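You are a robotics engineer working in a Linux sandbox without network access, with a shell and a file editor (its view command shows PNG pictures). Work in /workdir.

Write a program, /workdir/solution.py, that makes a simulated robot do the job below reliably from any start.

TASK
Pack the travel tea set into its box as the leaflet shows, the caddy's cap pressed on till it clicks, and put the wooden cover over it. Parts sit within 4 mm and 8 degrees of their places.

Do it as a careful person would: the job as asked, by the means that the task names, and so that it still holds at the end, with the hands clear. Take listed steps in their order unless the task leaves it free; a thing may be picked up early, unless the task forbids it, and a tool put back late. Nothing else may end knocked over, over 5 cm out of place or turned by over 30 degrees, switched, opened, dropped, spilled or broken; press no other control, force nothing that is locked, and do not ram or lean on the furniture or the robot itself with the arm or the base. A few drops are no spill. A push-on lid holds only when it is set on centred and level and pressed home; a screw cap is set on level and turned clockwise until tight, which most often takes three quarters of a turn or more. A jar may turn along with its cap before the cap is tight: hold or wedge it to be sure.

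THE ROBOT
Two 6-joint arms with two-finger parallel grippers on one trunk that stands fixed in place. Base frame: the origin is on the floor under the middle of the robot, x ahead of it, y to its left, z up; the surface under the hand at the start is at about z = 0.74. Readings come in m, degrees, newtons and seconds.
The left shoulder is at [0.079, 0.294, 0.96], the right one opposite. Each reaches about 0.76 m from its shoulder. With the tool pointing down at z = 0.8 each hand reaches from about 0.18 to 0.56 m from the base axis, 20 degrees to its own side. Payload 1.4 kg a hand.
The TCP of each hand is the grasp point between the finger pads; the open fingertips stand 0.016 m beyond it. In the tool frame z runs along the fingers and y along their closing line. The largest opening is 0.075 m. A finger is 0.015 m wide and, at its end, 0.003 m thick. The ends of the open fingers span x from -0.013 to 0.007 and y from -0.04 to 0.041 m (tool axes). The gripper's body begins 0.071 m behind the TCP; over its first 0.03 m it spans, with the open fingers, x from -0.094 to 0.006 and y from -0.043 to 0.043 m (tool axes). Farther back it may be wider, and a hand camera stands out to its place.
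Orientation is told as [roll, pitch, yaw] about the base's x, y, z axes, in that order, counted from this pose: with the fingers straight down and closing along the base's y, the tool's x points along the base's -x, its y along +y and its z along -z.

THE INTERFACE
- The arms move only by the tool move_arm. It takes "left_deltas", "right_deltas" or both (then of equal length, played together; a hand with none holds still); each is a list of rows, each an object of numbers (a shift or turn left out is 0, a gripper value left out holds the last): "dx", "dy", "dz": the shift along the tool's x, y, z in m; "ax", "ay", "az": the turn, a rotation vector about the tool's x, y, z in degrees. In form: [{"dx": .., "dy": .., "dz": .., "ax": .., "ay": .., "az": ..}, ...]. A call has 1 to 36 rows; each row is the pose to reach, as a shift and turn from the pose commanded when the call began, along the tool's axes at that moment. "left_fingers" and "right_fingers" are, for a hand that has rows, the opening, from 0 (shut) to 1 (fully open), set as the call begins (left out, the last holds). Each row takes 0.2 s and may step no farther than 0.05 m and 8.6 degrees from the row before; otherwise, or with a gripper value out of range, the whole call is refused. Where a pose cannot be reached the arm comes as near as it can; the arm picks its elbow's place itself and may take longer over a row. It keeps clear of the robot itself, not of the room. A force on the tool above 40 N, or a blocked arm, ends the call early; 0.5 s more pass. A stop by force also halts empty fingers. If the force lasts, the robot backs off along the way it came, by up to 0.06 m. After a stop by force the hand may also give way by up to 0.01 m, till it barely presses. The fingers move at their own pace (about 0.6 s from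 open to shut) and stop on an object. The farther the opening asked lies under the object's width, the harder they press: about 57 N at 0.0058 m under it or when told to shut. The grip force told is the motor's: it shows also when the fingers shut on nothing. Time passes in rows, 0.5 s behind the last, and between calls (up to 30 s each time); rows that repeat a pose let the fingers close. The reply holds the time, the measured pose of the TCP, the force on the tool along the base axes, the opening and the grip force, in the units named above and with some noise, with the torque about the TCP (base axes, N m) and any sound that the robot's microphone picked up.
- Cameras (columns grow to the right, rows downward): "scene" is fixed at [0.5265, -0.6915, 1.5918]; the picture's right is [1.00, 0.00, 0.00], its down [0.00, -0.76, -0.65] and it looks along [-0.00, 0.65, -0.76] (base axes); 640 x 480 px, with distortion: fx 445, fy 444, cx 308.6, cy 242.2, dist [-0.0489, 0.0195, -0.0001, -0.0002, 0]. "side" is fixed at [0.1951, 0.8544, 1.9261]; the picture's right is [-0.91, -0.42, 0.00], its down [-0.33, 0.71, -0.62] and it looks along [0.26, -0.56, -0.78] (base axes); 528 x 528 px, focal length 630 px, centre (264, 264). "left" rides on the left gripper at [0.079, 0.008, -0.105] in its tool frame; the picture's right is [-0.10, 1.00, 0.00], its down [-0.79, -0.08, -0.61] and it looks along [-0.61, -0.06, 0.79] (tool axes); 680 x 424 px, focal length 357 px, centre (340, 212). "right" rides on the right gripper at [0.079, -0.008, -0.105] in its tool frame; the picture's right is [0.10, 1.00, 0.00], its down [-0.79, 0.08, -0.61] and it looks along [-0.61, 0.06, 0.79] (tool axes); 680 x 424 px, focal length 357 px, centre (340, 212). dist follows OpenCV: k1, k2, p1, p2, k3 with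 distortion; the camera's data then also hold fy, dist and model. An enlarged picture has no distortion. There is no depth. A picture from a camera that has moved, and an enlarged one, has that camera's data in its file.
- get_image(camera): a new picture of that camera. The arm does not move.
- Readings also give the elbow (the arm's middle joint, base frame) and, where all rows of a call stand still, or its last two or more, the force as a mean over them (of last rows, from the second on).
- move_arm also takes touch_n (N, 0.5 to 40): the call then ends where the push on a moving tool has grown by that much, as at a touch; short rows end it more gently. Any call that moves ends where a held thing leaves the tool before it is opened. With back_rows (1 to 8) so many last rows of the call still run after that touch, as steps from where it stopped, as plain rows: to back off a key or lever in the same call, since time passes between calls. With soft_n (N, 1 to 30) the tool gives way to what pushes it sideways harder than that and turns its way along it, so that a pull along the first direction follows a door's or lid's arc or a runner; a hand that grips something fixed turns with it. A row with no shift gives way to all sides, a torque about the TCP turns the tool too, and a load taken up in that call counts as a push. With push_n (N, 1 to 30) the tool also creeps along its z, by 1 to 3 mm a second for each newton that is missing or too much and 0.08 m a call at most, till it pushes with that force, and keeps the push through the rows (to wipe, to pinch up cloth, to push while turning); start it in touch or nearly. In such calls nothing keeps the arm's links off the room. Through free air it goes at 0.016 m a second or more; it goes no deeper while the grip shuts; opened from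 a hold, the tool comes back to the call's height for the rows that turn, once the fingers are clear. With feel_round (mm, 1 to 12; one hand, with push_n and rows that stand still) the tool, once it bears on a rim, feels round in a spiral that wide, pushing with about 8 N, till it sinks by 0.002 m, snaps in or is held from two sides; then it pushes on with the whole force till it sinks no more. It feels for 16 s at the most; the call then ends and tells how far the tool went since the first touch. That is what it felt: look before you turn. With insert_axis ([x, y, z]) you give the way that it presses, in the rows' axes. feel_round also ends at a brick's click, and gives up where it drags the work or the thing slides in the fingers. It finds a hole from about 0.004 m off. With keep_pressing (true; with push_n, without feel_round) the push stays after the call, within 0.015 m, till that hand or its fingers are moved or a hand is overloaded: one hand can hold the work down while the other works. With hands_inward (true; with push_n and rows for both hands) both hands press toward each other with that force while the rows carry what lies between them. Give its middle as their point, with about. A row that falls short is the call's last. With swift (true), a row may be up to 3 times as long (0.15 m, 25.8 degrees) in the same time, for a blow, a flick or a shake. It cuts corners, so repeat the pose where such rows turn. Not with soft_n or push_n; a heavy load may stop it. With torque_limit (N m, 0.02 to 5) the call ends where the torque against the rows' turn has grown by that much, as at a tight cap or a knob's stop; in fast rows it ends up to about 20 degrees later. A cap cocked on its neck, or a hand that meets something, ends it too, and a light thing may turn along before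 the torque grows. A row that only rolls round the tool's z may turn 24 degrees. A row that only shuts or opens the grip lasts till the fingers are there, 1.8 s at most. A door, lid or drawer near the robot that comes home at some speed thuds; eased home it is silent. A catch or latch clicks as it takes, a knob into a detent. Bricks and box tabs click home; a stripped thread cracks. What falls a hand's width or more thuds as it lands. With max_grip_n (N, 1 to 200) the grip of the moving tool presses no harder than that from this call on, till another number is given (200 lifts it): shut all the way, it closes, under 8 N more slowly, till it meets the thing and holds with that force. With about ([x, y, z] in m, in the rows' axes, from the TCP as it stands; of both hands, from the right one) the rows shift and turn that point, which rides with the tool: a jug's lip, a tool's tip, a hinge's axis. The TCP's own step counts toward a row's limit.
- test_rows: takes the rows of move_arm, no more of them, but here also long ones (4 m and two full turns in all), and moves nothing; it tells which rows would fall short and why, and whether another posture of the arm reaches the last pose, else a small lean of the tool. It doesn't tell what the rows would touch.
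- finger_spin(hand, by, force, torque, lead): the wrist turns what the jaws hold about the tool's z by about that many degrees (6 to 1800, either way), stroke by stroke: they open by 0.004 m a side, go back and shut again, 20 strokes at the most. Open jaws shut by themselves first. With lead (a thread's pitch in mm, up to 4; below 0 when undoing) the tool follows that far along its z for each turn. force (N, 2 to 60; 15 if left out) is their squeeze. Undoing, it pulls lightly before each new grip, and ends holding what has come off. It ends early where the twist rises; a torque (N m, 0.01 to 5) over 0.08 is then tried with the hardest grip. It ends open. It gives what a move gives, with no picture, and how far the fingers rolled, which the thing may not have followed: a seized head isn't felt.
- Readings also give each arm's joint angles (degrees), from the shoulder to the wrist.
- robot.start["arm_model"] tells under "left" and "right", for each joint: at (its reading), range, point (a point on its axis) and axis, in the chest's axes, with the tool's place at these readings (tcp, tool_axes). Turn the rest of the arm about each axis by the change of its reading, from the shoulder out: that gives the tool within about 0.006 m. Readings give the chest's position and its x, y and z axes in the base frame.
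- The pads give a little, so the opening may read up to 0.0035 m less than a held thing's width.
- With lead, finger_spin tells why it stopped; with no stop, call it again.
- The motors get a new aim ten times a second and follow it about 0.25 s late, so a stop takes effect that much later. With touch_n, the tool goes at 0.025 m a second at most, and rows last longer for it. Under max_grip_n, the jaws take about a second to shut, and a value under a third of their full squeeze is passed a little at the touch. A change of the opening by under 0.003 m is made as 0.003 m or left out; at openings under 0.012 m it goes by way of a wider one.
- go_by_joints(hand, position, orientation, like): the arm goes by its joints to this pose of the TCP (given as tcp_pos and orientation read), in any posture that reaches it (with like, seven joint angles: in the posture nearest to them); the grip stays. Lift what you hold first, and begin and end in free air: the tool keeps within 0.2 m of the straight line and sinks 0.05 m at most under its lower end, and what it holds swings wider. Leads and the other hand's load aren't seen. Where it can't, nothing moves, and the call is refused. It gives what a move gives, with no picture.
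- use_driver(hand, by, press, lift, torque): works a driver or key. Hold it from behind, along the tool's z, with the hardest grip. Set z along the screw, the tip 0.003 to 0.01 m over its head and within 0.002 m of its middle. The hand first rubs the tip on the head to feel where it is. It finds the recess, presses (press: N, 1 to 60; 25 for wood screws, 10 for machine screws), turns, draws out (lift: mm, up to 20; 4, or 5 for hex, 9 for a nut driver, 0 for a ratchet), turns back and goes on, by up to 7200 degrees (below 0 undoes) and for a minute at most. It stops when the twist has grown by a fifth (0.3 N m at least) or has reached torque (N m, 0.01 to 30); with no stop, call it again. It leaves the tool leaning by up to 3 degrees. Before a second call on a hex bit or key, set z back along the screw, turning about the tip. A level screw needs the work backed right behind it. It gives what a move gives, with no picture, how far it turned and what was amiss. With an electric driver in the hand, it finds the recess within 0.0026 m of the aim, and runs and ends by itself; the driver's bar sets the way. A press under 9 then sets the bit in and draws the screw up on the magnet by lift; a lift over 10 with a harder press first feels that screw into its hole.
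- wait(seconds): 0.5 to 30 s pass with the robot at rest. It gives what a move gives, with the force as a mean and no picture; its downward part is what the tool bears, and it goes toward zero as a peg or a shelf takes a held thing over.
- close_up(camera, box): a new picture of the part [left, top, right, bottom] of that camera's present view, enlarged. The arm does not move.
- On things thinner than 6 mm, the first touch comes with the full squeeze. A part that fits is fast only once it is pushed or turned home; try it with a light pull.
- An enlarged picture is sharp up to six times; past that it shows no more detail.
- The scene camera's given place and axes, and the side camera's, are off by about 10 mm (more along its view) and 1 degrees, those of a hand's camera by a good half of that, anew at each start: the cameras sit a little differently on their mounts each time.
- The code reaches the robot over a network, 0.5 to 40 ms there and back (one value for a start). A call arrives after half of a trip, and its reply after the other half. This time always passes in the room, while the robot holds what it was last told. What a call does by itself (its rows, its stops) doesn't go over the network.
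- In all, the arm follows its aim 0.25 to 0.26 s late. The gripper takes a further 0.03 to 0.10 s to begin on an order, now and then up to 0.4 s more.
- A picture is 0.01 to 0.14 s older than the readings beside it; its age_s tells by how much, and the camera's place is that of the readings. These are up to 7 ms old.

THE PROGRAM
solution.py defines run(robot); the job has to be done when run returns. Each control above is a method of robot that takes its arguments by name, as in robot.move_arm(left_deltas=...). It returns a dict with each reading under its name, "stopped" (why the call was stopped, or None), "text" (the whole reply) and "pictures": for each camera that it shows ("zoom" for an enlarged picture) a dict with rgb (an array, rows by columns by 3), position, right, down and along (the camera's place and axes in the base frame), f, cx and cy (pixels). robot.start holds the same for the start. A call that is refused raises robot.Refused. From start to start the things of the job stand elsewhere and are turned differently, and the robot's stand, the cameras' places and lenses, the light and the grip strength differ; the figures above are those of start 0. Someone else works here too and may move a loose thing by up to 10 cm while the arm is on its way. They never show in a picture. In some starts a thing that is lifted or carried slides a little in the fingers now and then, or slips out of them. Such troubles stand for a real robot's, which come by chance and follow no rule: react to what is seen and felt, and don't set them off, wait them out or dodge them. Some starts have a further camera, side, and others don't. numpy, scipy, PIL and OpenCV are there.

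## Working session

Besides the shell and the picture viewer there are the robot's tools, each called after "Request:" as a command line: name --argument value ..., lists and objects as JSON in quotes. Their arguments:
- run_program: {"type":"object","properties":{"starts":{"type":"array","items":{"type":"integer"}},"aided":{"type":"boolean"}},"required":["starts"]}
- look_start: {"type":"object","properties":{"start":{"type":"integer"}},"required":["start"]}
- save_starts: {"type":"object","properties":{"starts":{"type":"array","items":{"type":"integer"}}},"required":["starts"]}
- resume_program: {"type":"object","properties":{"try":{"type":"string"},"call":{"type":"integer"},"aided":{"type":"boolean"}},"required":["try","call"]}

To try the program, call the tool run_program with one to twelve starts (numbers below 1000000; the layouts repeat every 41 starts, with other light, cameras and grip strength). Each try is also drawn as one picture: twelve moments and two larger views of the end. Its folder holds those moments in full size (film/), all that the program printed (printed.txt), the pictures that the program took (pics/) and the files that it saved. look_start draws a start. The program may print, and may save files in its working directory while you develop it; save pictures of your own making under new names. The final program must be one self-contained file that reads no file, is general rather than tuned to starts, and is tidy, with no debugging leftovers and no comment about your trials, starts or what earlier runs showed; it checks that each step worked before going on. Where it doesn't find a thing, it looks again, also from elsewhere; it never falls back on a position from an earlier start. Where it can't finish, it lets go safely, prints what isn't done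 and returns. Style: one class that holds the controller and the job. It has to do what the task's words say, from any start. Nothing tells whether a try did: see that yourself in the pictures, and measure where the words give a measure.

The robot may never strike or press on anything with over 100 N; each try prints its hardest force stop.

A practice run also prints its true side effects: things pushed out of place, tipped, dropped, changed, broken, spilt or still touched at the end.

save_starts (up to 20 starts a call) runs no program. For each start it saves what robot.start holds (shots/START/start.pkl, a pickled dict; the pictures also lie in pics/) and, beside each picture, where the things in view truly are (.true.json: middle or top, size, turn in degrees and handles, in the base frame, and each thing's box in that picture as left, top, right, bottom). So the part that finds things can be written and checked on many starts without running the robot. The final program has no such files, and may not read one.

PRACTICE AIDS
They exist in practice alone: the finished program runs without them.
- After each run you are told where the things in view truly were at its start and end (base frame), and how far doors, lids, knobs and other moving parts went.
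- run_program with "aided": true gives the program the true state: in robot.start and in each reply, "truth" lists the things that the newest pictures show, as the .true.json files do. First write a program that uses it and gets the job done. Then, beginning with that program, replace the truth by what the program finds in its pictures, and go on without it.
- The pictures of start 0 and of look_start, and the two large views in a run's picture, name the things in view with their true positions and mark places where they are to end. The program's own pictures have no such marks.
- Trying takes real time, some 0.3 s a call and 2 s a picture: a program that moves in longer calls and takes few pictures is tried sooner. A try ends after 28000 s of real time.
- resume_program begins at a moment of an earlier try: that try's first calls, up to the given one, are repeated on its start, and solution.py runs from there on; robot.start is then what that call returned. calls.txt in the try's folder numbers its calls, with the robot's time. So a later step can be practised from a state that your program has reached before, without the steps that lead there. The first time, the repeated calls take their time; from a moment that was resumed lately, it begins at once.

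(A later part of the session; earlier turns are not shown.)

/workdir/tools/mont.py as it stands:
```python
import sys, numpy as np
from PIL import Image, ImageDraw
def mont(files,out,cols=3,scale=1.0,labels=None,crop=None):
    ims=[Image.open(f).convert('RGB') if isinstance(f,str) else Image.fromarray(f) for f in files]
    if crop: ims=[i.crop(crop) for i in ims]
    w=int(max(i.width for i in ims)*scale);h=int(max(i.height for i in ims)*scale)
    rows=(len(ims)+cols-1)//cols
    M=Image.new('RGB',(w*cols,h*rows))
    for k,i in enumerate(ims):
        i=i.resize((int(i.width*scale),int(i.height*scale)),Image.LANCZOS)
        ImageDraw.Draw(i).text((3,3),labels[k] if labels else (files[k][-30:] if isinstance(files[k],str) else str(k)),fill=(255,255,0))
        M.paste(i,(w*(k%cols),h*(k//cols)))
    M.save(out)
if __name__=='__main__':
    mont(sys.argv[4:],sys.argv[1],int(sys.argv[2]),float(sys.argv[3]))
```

View /workdir/view/m.png

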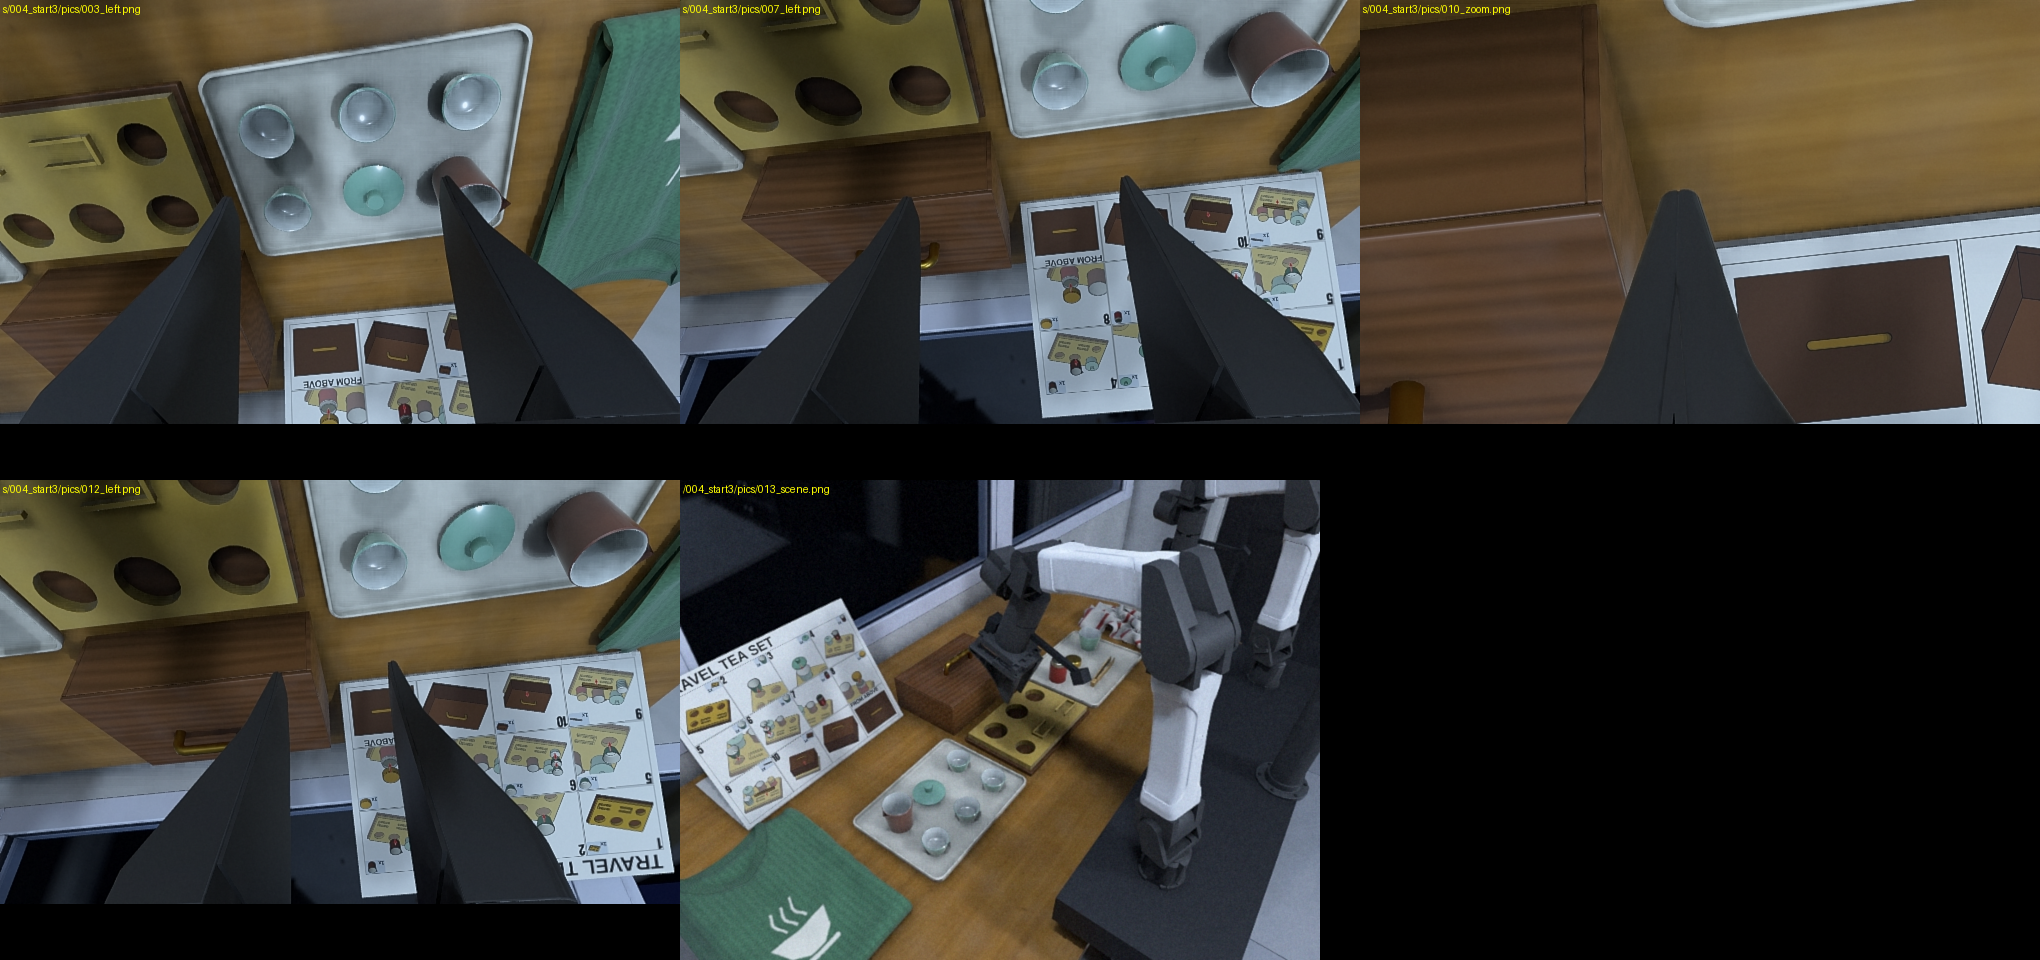

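```bash
cd /workdir && cat > tools/kin.py <<'E'
import numpy as np, pickle
from scipy.spatial.transform import Rotation as Rot
from scipy.optimize import least_squares
R0=np.diag([-1.,1,-1])
def rot(v): return Rot.from_rotvec(v).as_matrix()
def pose(R,p):
    T=np.eye(4);T[:3,:3]=R;T[:3,3]=p;return T
def aim(p,tilt,az,roll=0):
    return pose(rot([0,0,np.radians(az)])@rot([0,-np.radians(tilt),0])@R0@rot([0,0,np.radians(roll)]),p)
def from_reading(r,h):
    return pose(Rot.from_euler('xyz',r[h+'_orientation'],degrees=True).as_matrix()@R0,r[h+'_tcp_pos'])
J=[0,1,3,4,5,6]
class Arm:
    def __init__(s,start,h):
        m=start['arm_model'][h]; c=np.array(start['chest position'])
        s.at=np.radians(m['at'])[J]; s.pt=np.array(m['point'])[J]+c; s.ax=np.array(m['axis'])[J]; s.ax/=np.linalg.norm(s.ax,axis=1)[:,None]
        s.rng=np.radians(m['range'])[J]; A=np.array(m['tool_axes']).T; u,_,v=np.linalg.svd(A)
        s.T=pose(u@v,np.array(m['tcp'])+c)
    def chain(s,q):
        T=np.eye(4);P=[];A=[];Ts=[]
        for i in range(6):
            P.append(T[:3,:3]@s.pt[i]+T[:3,3]);A.append(T[:3,:3]@s.ax[i])
            R=rot(s.ax[i]*(q[i]-s.at[i])); T=T@pose(R,s.pt[i]-R@s.pt[i]);Ts.append(T)
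        return T@s.T,np.array(P),np.array(A),Ts
    def fk(s,q): return s.chain(q)[0]
    def ik(s,T,q0=None):
        q=s.at.copy() if q0 is None else np.array(q0,float)
        for it in range(100):
            F,P,A,_=s.chain(q)
            e=np.r_[T[:3,3]-F[:3,3],0.3*Rot.from_matrix(T[:3,:3]@F[:3,:3].T).as_rotvec()]
            if np.linalg.norm(e)<1e-6:break
            Jm=np.r_[np.cross(A,F[:3,3]-P).T,0.3*A.T]
            d=np.linalg.solve(Jm.T@Jm+(1e-6+0.05*e@e)*np.eye(6),Jm.T@e); d*=min(1,0.3/np.abs(d).max())
            q=np.clip(q+d,s.rng[:,0],s.rng[:,1])
        return q,np.linalg.norm(e)
E
python3 - <<'E'
import sys; sys.path.insert(0,'tools')
from kin import *
np.set_printoptions(precision=4,suppress=True,linewidth=150)
st=pickle.load(open('shots/3/start.pkl','rb'))
L=Arm(st,'left');Rr=Arm(st,'right')
print(L.fk(np.radians([17.0,9.9,94.0,57.3,95.5,16.0]))); print(aim([0.4009,0.2,0.978],19.6,0))
for s in range(0,40,7):
    s2=pickle.load(open(f'shots/{s}/start.pkl','rb'))
    for h in ['left','right']:
        a=Arm(s2,h);T,P,A,_=a.chain(np.radians([0,0,90,0,90,0])); 
        if s==0: print(h,P,A,T,sep='\n')
        else: print(h,T[:3,3])
for tilt in range(0,100,10):
    out=[]
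    for z in [0.78,0.83,0.86,0.93]:
        r=0.3
        q=None
        while True:
            q,e=L.ik(aim([0.06+r,0.3,z],tilt,0),q)
            if r>0.45 and e>1e-4:break
            r+=0.002; ql=q
        out.append(round(r-0.002,3))
    print(tilt,out,np.degrees(ql))
E
```

```text
[[-0.9423  0.002   0.3348  0.4007]
 [ 0.0013  1.     -0.0022  0.1998]
 [-0.3348 -0.0017 -0.9423  0.978 ]
 [ 0.      0.      0.      1.    ]]
[[-0.9421  0.      0.3355  0.4009]
 [ 0.      1.      0.      0.2   ]
 [-0.3355  0.     -0.9421  0.978 ]
 [ 0.      0.      0.      1.    ]]
left
[[0.0599 0.3    0.9191]
 [0.0799 0.3    0.96  ]
 [0.0799 0.2999 1.224 ]
 [0.325  0.3    1.284 ]
 [0.3989 0.3    1.3234]
 [0.4343 0.3    1.2839]]
[[ 0.      0.     -1.    ]
 [ 0.      1.      0.    ]
 [ 0.      1.     -0.    ]
 [ 0.      1.      0.    ]
 [ 0.     -0.      1.    ]
 [-1.      0.0001  0.    ]]
[[-0.      0.0001  1.      0.5652]
 [-0.      1.     -0.0001  0.3   ]
 [-1.     -0.     -0.      1.2399]
 [ 0.      0.      0.      1.    ]]
right
[[ 0.0599 -0.3     0.9191]
 [ 0.0798 -0.3     0.96  ]
 [ 0.0799 -0.2999  1.224 ]
 [ 0.3249 -0.2999  1.284 ]
 [ 0.3989 -0.3     1.3235]
 [ 0.4342 -0.3     1.284 ]]
[[ 0.      0.      1.    ]
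 [-0.      1.      0.    ]
 [-0.      1.      0.    ]
 [-0.      1.     -0.    ]
 [ 0.      0.     -1.    ]
 [ 1.      0.0001  0.    ]]
[[ 0.     -0.0001  1.      0.5652]
 [-0.      1.      0.0001 -0.2999]
 [-1.     -0.      0.      1.24  ]
 [ 0.      0.      0.      1.    ]]
left [0.5654 0.3001 1.24  ]
right [ 0.5654 -0.2998  1.24  ]
left [0.5653 0.3    1.2402]
right [ 0.5653 -0.3     1.2401]
left [0.5652 0.3    1.2399]
right [ 0.5652 -0.3     1.24  ]
left [0.5652 0.3002 1.2398]
right [ 0.5652 -0.2999  1.2399]
left [0.5653 0.3001 1.24  ]
right [ 0.5653 -0.2999  1.24  ]
0 [0.488, 0.48, 0.47, 0.448] [-0.0087 63.1543 18.7359 88.     90.0038 -0.0016]
10 [0.53, 0.52, 0.514, 0.486] [-0.0086 60.6734 23.4229 85.9069 90.0034 -0.0015]
20 [0.572, 0.564, 0.556, 0.532] [-0.0086 65.7079 14.1632 80.132  90.003  -0.0013]
30 [0.614, 0.608, 0.6, 0.576] [-0.0085 62.547  23.1233 64.3329 90.0026 -0.0011]
40 [0.656, 0.65, 0.644, 0.622] [-0.0084 64.9159 22.6418 52.4455 90.0023 -0.0008]
50 [0.692, 0.688, 0.684, 0.666] [-0.0083 68.4627 21.2543 40.2862 90.0021 -0.0005]
60 [0.72, 0.72, 0.718, 0.706] [-0.0083 74.4393 16.1678 29.396  90.002  -0.0002]
70 [0.742, 0.746, 0.746, 0.738] [-0.0082 77.2943 18.3875 14.3215 90.0018  0.0002]
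80 [0.448, 0.762, 0.764, 0.762] [-0.0082 81.9845 17.6301  0.3886 90.0018  0.0005]
90 [0.448, 0.448, 0.448, 0.776] [ -0.0082  86.3417  18.0653 -14.4037  90.0018   0.0009]
```

```bash
cd /workdir && cat > tools/lab.py <<'E'
import cv2, time
class Lab:
    def __init__(s,robot):
        s.r=robot; s.st=robot.start; s.last=robot.start; s.log=[]
        s.arm={h:Arm(s.st,h) for h in ('left','right')}
        s.cmd={h:from_reading(s.st,h) for h in ('left','right')}
        s.truth={}
        for t in s.st.get('truth',[]): s.truth.setdefault(t['name'],[]).append(t)
    def path(s,h,targets,step=0.03,turn=6):
        rows=[];A=s.cmd[h]
        for B in targets:
            rv=Rot.from_matrix(A[:3,:3].T@B[:3,:3]).as_rotvec()
            n=int(max(1,np.ceil(np.linalg.norm(B[:3,3]-A[:3,3])/step),np.ceil(np.degrees(np.linalg.norm(rv))/turn)))
            rows+=[pose(A[:3,:3]@rot(rv*k/n),A[:3,3]+(B[:3,3]-A[:3,3])*k/n) for k in range(1,n+1)];A=B
        return rows
    def move(s,h,*targets,step=0.03,turn=6,hold=0,fingers=None,**kw):
        P=s.path(h,targets,step,turn); P+=[P[-1]]*hold
        while P:
            part,P=P[:36],P[36:];rows=[]
            for T in part:
                D=np.linalg.inv(s.cmd[h])@T; rv=np.degrees(Rot.from_matrix(D[:3,:3]).as_rotvec())
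                rows.append(dict(zip(('dx','dy','dz','ax','ay','az'),map(float,np.r_[D[:3,3],rv]))))
            a={h+'_deltas':rows}
            if fingers is not None:a[h+'_fingers']=fingers
            r=s.r.move_arm(**a,**kw); s.last=r; s.cmd[h]=part[-1]
            if r['stopped']:
                print('STOP',r['stopped']); s.cmd[h]=from_reading(r,h); break
        return r
    def shot(s,cam,box=None,tag=''):
        r=s.r.get_image(camera=cam) if box is None else s.r.close_up(camera=cam,box=[float(b) for b in box])
        p=r['pictures'][cam if box is None else 'zoom']
        s.log.append(dict(cam=cam,zoom=box is not None,tag=tag,pic=p,read={k:v for k,v in s.last.items() if k not in('pictures','text','truth')},cmd={k:v.copy() for k,v in s.cmd.items()},truth=r.get('truth')))
        return p
    def zoom(s,cam,P,size,tag=''):
        c=s.st['pictures'][cam]; d=np.array(P)-c['position']; z=d@c['along']
        u=c['cx']+c['f']*(d@c['right'])/z; v=c['cy']+c['f']*(d@c['down'])/z; H,W=c['rgb'].shape[:2]
        h=max(c['f']*size/z/2,H/12); w=h*W/H
        u=np.clip(u,w,W-w);v=np.clip(v,h,H-h)
        return s.shot(cam,[u-w,v-h,u+w,v+h],tag)
    def save(s):
        pickle.dump(dict(start=s.st,log=s.log),open('log.pkl','wb'))
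E
cat > tools/p1.py <<'E'
def run(robot):
    L=Lab(robot); box=np.array(L.truth['tea set box'][0]['centre'])
    L.move('left',aim([0.25,0.48,1.0],0,20)); L.move('right',aim([0.25,-0.48,1.0],0,-20))
    for cam in ('scene','side'):
        L.shot(cam)
        L.zoom(cam,box,0.26,'box')
        for n in ['green brewing bowl','green bowl lid','brown sharing jug','green china cup','red tea caddy','bamboo cup tongs','gold caddy cap']:
            L.zoom(cam,L.truth[n][0]['centre'],0.1,n)
        L.zoom(cam,L.truth['wooden box cover'][0]['centre'],0.3,'cover')
    rng=np.random.default_rng(0)
    for h,sg in (('left',1),('right',-1)):
        L.move(h,L.cmd[h],fingers=0.0,hold=2)
        k=0
        while k<24:
            tilt=rng.uniform(-20,45); az=-sg*rng.uniform(-25,75); d=rng.uniform(0.16,0.36)
            T=aim([0,0,0],tilt,az)
            if k%3==0: T=T@pose(rot([np.radians(rng.uniform(-15,15)),0,0]),[0,0,0])
            look=T[:3,:3]@np.array([-0.40,0,0.92]); cam=box+rng.uniform(-0.03,0.03,3)*[1,1,0]-d*look
            T[:3,3]=cam-T[:3,:3]@np.array([0.079,0,-0.105])
            if T[2,3]<0.83 or cam[2]<0.86 or (T[0,3]>box[0]+0.02 and T[2,3]<0.9) or T[0,3]<0.27: continue
            q,e=L.arm[h].ik(T)
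            if e>1e-4 or q[2]<0.4 or np.abs(q[3])>1.45 or q[2]>2.3: continue
            k+=1
            L.move(h,T); L.shot(h,tag='cal')
        L.move(h,aim([0.33,sg*0.2,0.98],0,0),aim([0.25,sg*0.48,1.0],0,sg*20),fingers=1.0)
    L.save()
E
cat tools/kin.py tools/lab.py tools/p1.py > solution.py
```

```text
(no output)
```

Request:
run_program --starts '[2,14]' --aided true

```text
start 2: the program ran to its end; ended at 121 s after 122 calls; force stops 0; side effects: none; picture: runs/005_start2/film.png
truly, at the start (base frame, m): tea set box middle [0.511, -0.063, 0.756], turned -90.0 degrees; green brewing bowl middle [0.556, -0.455, 0.769], turned 0.0 degrees; green bowl lid middle [0.556, 0.245, 0.758], turned 0.0 degrees; brown sharing jug middle [0.552, 0.337, 0.775], turned -90.0 degrees; green china cup middle [0.552, 0.153, 0.76], turned 0.0 degrees; green china cup middle [0.462, 0.335, 0.76], turned 0.0 degrees; green china cup middle [0.46, 0.245, 0.76], turned 0.0 degrees; green china cup middle [0.462, 0.155, 0.76], turned 0.0 degrees; red tea caddy middle [0.55, -0.273, 0.774], turned 0.0 degrees; bamboo cup tongs middle [0.465, -0.365, 0.752], turned -86.0 degrees; wooden box cover middle [0.748, -0.054, 0.801], turned -95.0 degrees; gold caddy cap middle [0.552, -0.36, 0.752], turned 0.0 degrees; green t-shirt middle [0.573, 0.568, 0.746], its own corners (two of the hem, then the upper outer ends) [[0.731, 0.617, 0.749], [0.73, 0.524, 0.747], [0.628, 0.47, 0.75], [0.628, 0.667, 0.737]], the middle of its top edge [0.756, 0.571, 0.742], 27% lying open; cream tea tray middle [0.52, -0.365, 0.747], turned -90.0 degrees; cream tea tray middle [0.52, 0.245, 0.747], turned -90.0 degrees
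truly, at the end (base frame, m): tea set box middle [0.511, -0.063, 0.756], turned -90.0 degrees; green brewing bowl middle [0.556, -0.455, 0.769], turned 0.0 degrees; green bowl lid middle [0.556, 0.245, 0.758], turned 0.0 degrees; brown sharing jug middle [0.552, 0.337, 0.775], turned -90.0 degrees; green china cup middle [0.552, 0.153, 0.76], turned 0.0 degrees; green china cup middle [0.462, 0.335, 0.76], turned 0.0 degrees; green china cup middle [0.46, 0.245, 0.76], turned 0.0 degrees; green china cup middle [0.462, 0.155, 0.76], turned 0.0 degrees; red tea caddy middle [0.55, -0.273, 0.774], turned 0.0 degrees; bamboo cup tongs middle [0.465, -0.365, 0.752], turned -86.0 degrees; wooden box cover middle [0.748, -0.054, 0.801], turned -95.0 degrees; gold caddy cap middle [0.552, -0.36, 0.752], turned 0.0 degrees; cream tea tray middle [0.52, -0.365, 0.747], turned -90.0 degrees; striped towel middle [0.534, -0.631, 0.755], its own corners [[0.664, -0.596, 0.741], [0.413, -0.529, 0.741], [0.416, -0.736, 0.741], [0.668, -0.723, 0.744]], 34% lying open; green t-shirt middle [0.573, 0.568, 0.746], its own corners (two of the hem, then the upper outer ends) [[0.731, 0.617, 0.749], [0.73, 0.524, 0.747], [0.628, 0.47, 0.75], [0.628, 0.667, 0.737]], the middle of its top edge [0.756, 0.571, 0.742], 27% lying open; cream tea tray middle [0.52, 0.245, 0.747], turned -90.0 degrees

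start 14: the program ran to its end; ended at 124 s after 122 calls; force stops 0; side effects: none; picture: runs/005_start14/film.png
truly, at the start (base frame, m): tea set box middle [0.461, -0.013, 0.756], turned -89.0 degrees; green brewing bowl middle [0.506, -0.405, 0.769], turned 0.0 degrees; green bowl lid middle [0.506, 0.295, 0.758], turned 0.0 degrees; brown sharing jug middle [0.502, 0.387, 0.775], turned -90.0 degrees; green china cup middle [0.502, 0.203, 0.76], turned 0.0 degrees; green china cup middle [0.412, 0.385, 0.76], turned 0.0 degrees; green china cup middle [0.41, 0.295, 0.76], turned 0.0 degrees; green china cup middle [0.412, 0.205, 0.76], turned 0.0 degrees; red tea caddy middle [0.5, -0.223, 0.774], turned 0.0 degrees; bamboo cup tongs middle [0.415, -0.315, 0.752], turned -86.0 degrees; wooden box cover middle [0.705, -0.019, 0.801], turned -90.0 degrees; gold caddy cap middle [0.502, -0.31, 0.752], turned 0.0 degrees; cream tea tray middle [0.47, -0.315, 0.747], turned -90.0 degrees; cream tea tray middle [0.47, 0.295, 0.747], turned -90.0 degrees
truly, at the end (base frame, m): tea set box middle [0.461, -0.013, 0.756], turned -89.0 degrees; green brewing bowl middle [0.506, -0.405, 0.769], turned 0.0 degrees; green bowl lid middle [0.506, 0.295, 0.758], turned 0.0 degrees; brown sharing jug middle [0.502, 0.387, 0.775], turned -90.0 degrees; green china cup middle [0.502, 0.203, 0.76], turned 0.0 degrees; green china cup middle [0.412, 0.385, 0.76], turned 0.0 degrees; green china cup middle [0.41, 0.295, 0.76], turned 0.0 degrees; green china cup middle [0.412, 0.205, 0.76], turned 0.0 degrees; red tea caddy middle [0.5, -0.223, 0.774], turned 0.0 degrees; bamboo cup tongs middle [0.415, -0.315, 0.752], turned -86.0 degrees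; wooden box cover middle [0.705, -0.019, 0.801], turned -90.0 degrees; gold caddy cap middle [0.502, -0.31, 0.752], turned 0.0 degrees; striped towel middle [0.484, -0.581, 0.755], its own corners [[0.614, -0.546, 0.741], [0.363, -0.479, 0.741], [0.366, -0.686, 0.741], [0.618, -0.673, 0.744]], 34% lying open; cream tea tray middle [0.47, -0.315, 0.747], turned -90.0 degrees; cream tea tray middle [0.47, 0.295, 0.747], turned -90.0 degrees; green t-shirt middle [0.523, 0.618, 0.746], its own corners (two of the hem, then the upper outer ends) [[0.681, 0.667, 0.749], [0.68, 0.574, 0.75], [0.578, 0.52, 0.75], [0.578, 0.717, 0.737]], the middle of its top edge [0.706, 0.621, 0.742], 27% lying open
```

```bash
cd /workdir; ls runs runs/005*
```

```text
runs:
003_start3
004_start3
005_start14
005_start2

runs/005_start14:
calls.txt
film
film.png
log.pkl
pics
printed.txt
solution.py

runs/005_start2:
calls.txt
film
film.png
log.pkl
pics
printed.txt
solution.py
```

```bash
cd /workdir && ls -la --time-style=full-iso runs/005_start2/log.pkl runs/005_start14/log.pkl; python3 tools/mont.py view/m.png 3 1 $(ls runs/005_start14/pics/*zoom.png | head -9);  python3 tools/mont.py view/m2.png 3 1 $(ls runs/005_start2/pics/*zoom.png | head -9)
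```

```text
-rw-r--r-- 1 agent agent 62875563 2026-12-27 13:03:30.445764259 +0000 runs/005_start14/log.pkl
-rw-r--r-- 1 agent agent 62876258 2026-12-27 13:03:30.069764276 +0000 runs/005_start2/log.pkl
```

View /workdir/view/m.png

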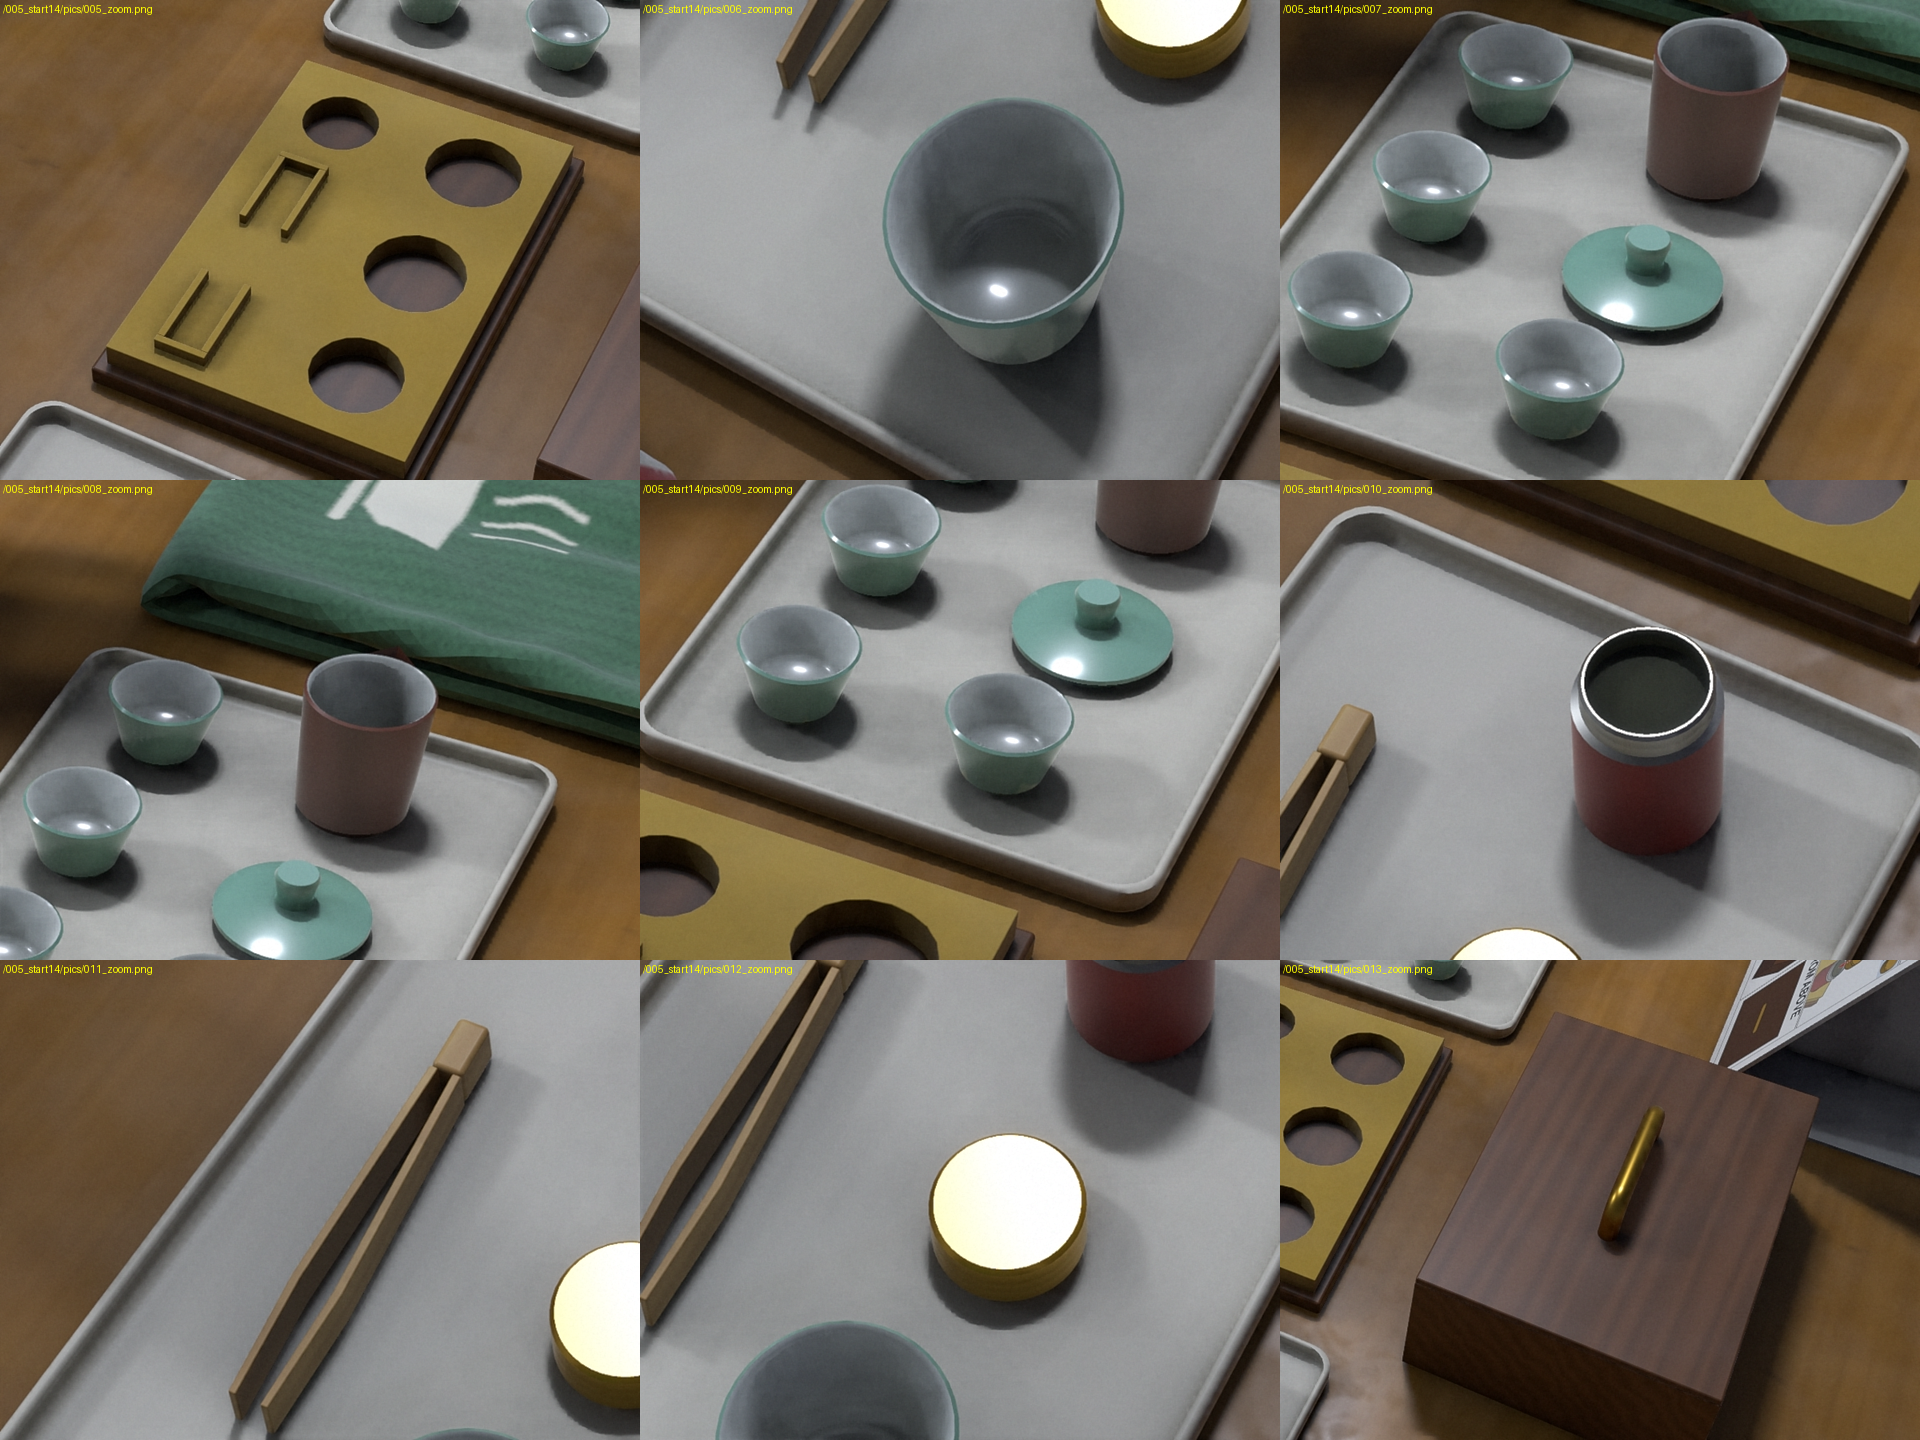

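View /workdir/view/m2.png

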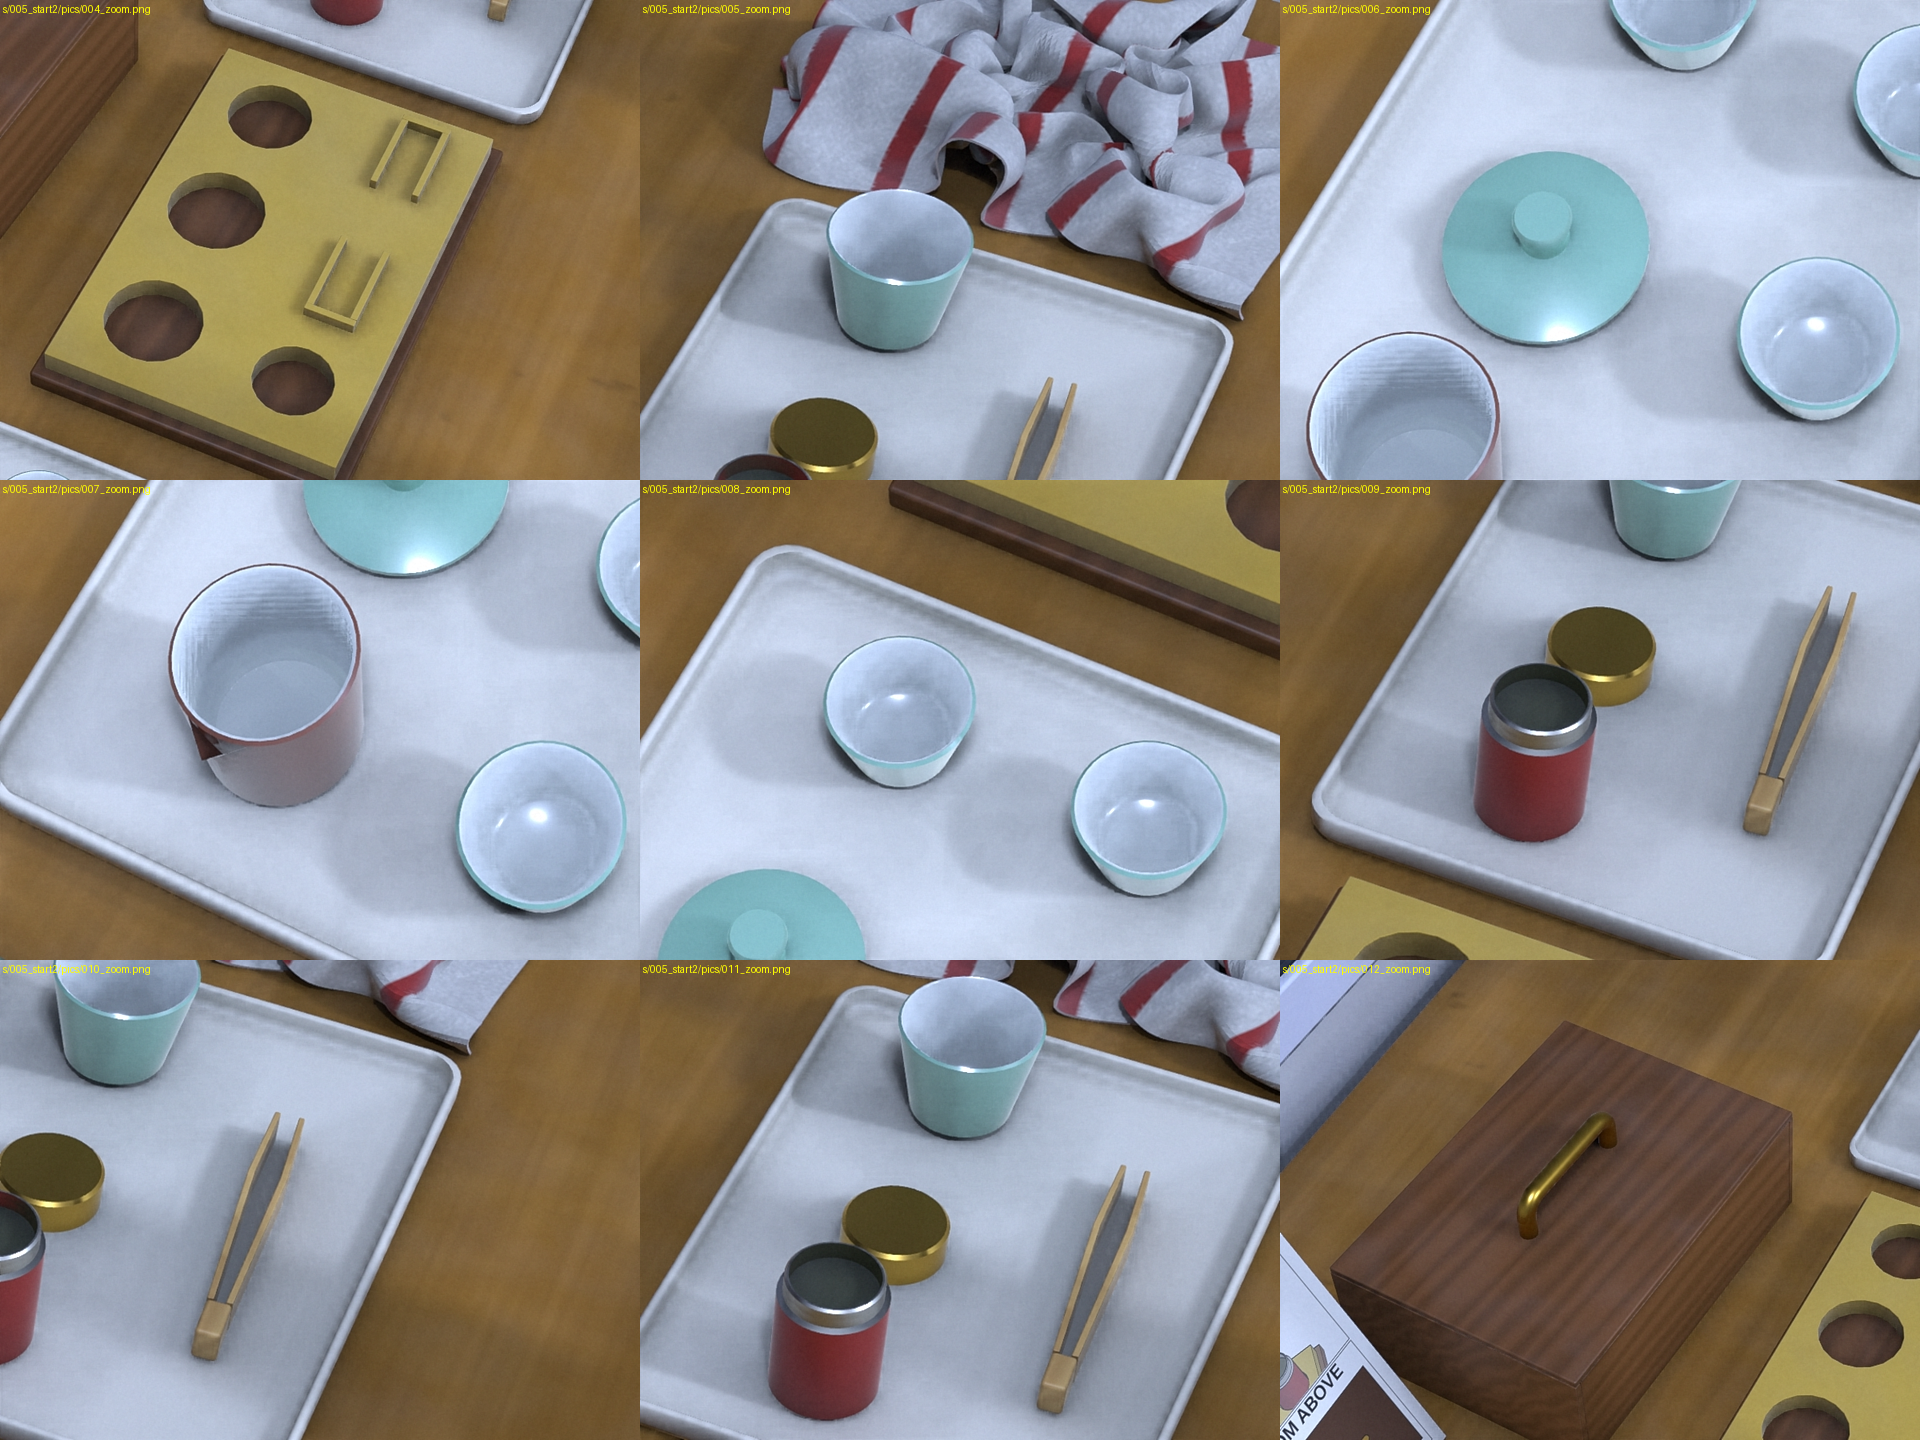

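```bash
cd /workdir && df -h /workdir | tail -1; python3 tools/mont.py view/m.png 4 0.7 $(ls runs/005_start14/pics/*left.png | tail -12) $(ls runs/005_start14/pics/*right.png | tail -12); python3 - <<'E'
from PIL import Image
a=Image.open('runs/003_start3/pics/004_zoom.png').crop((300,180,560,430)).resize((1040,1000),Image.LANCZOS).save('view/m2.png')
E
```

```text
/dev/vda        252G  1.8G   80G   3% /
```

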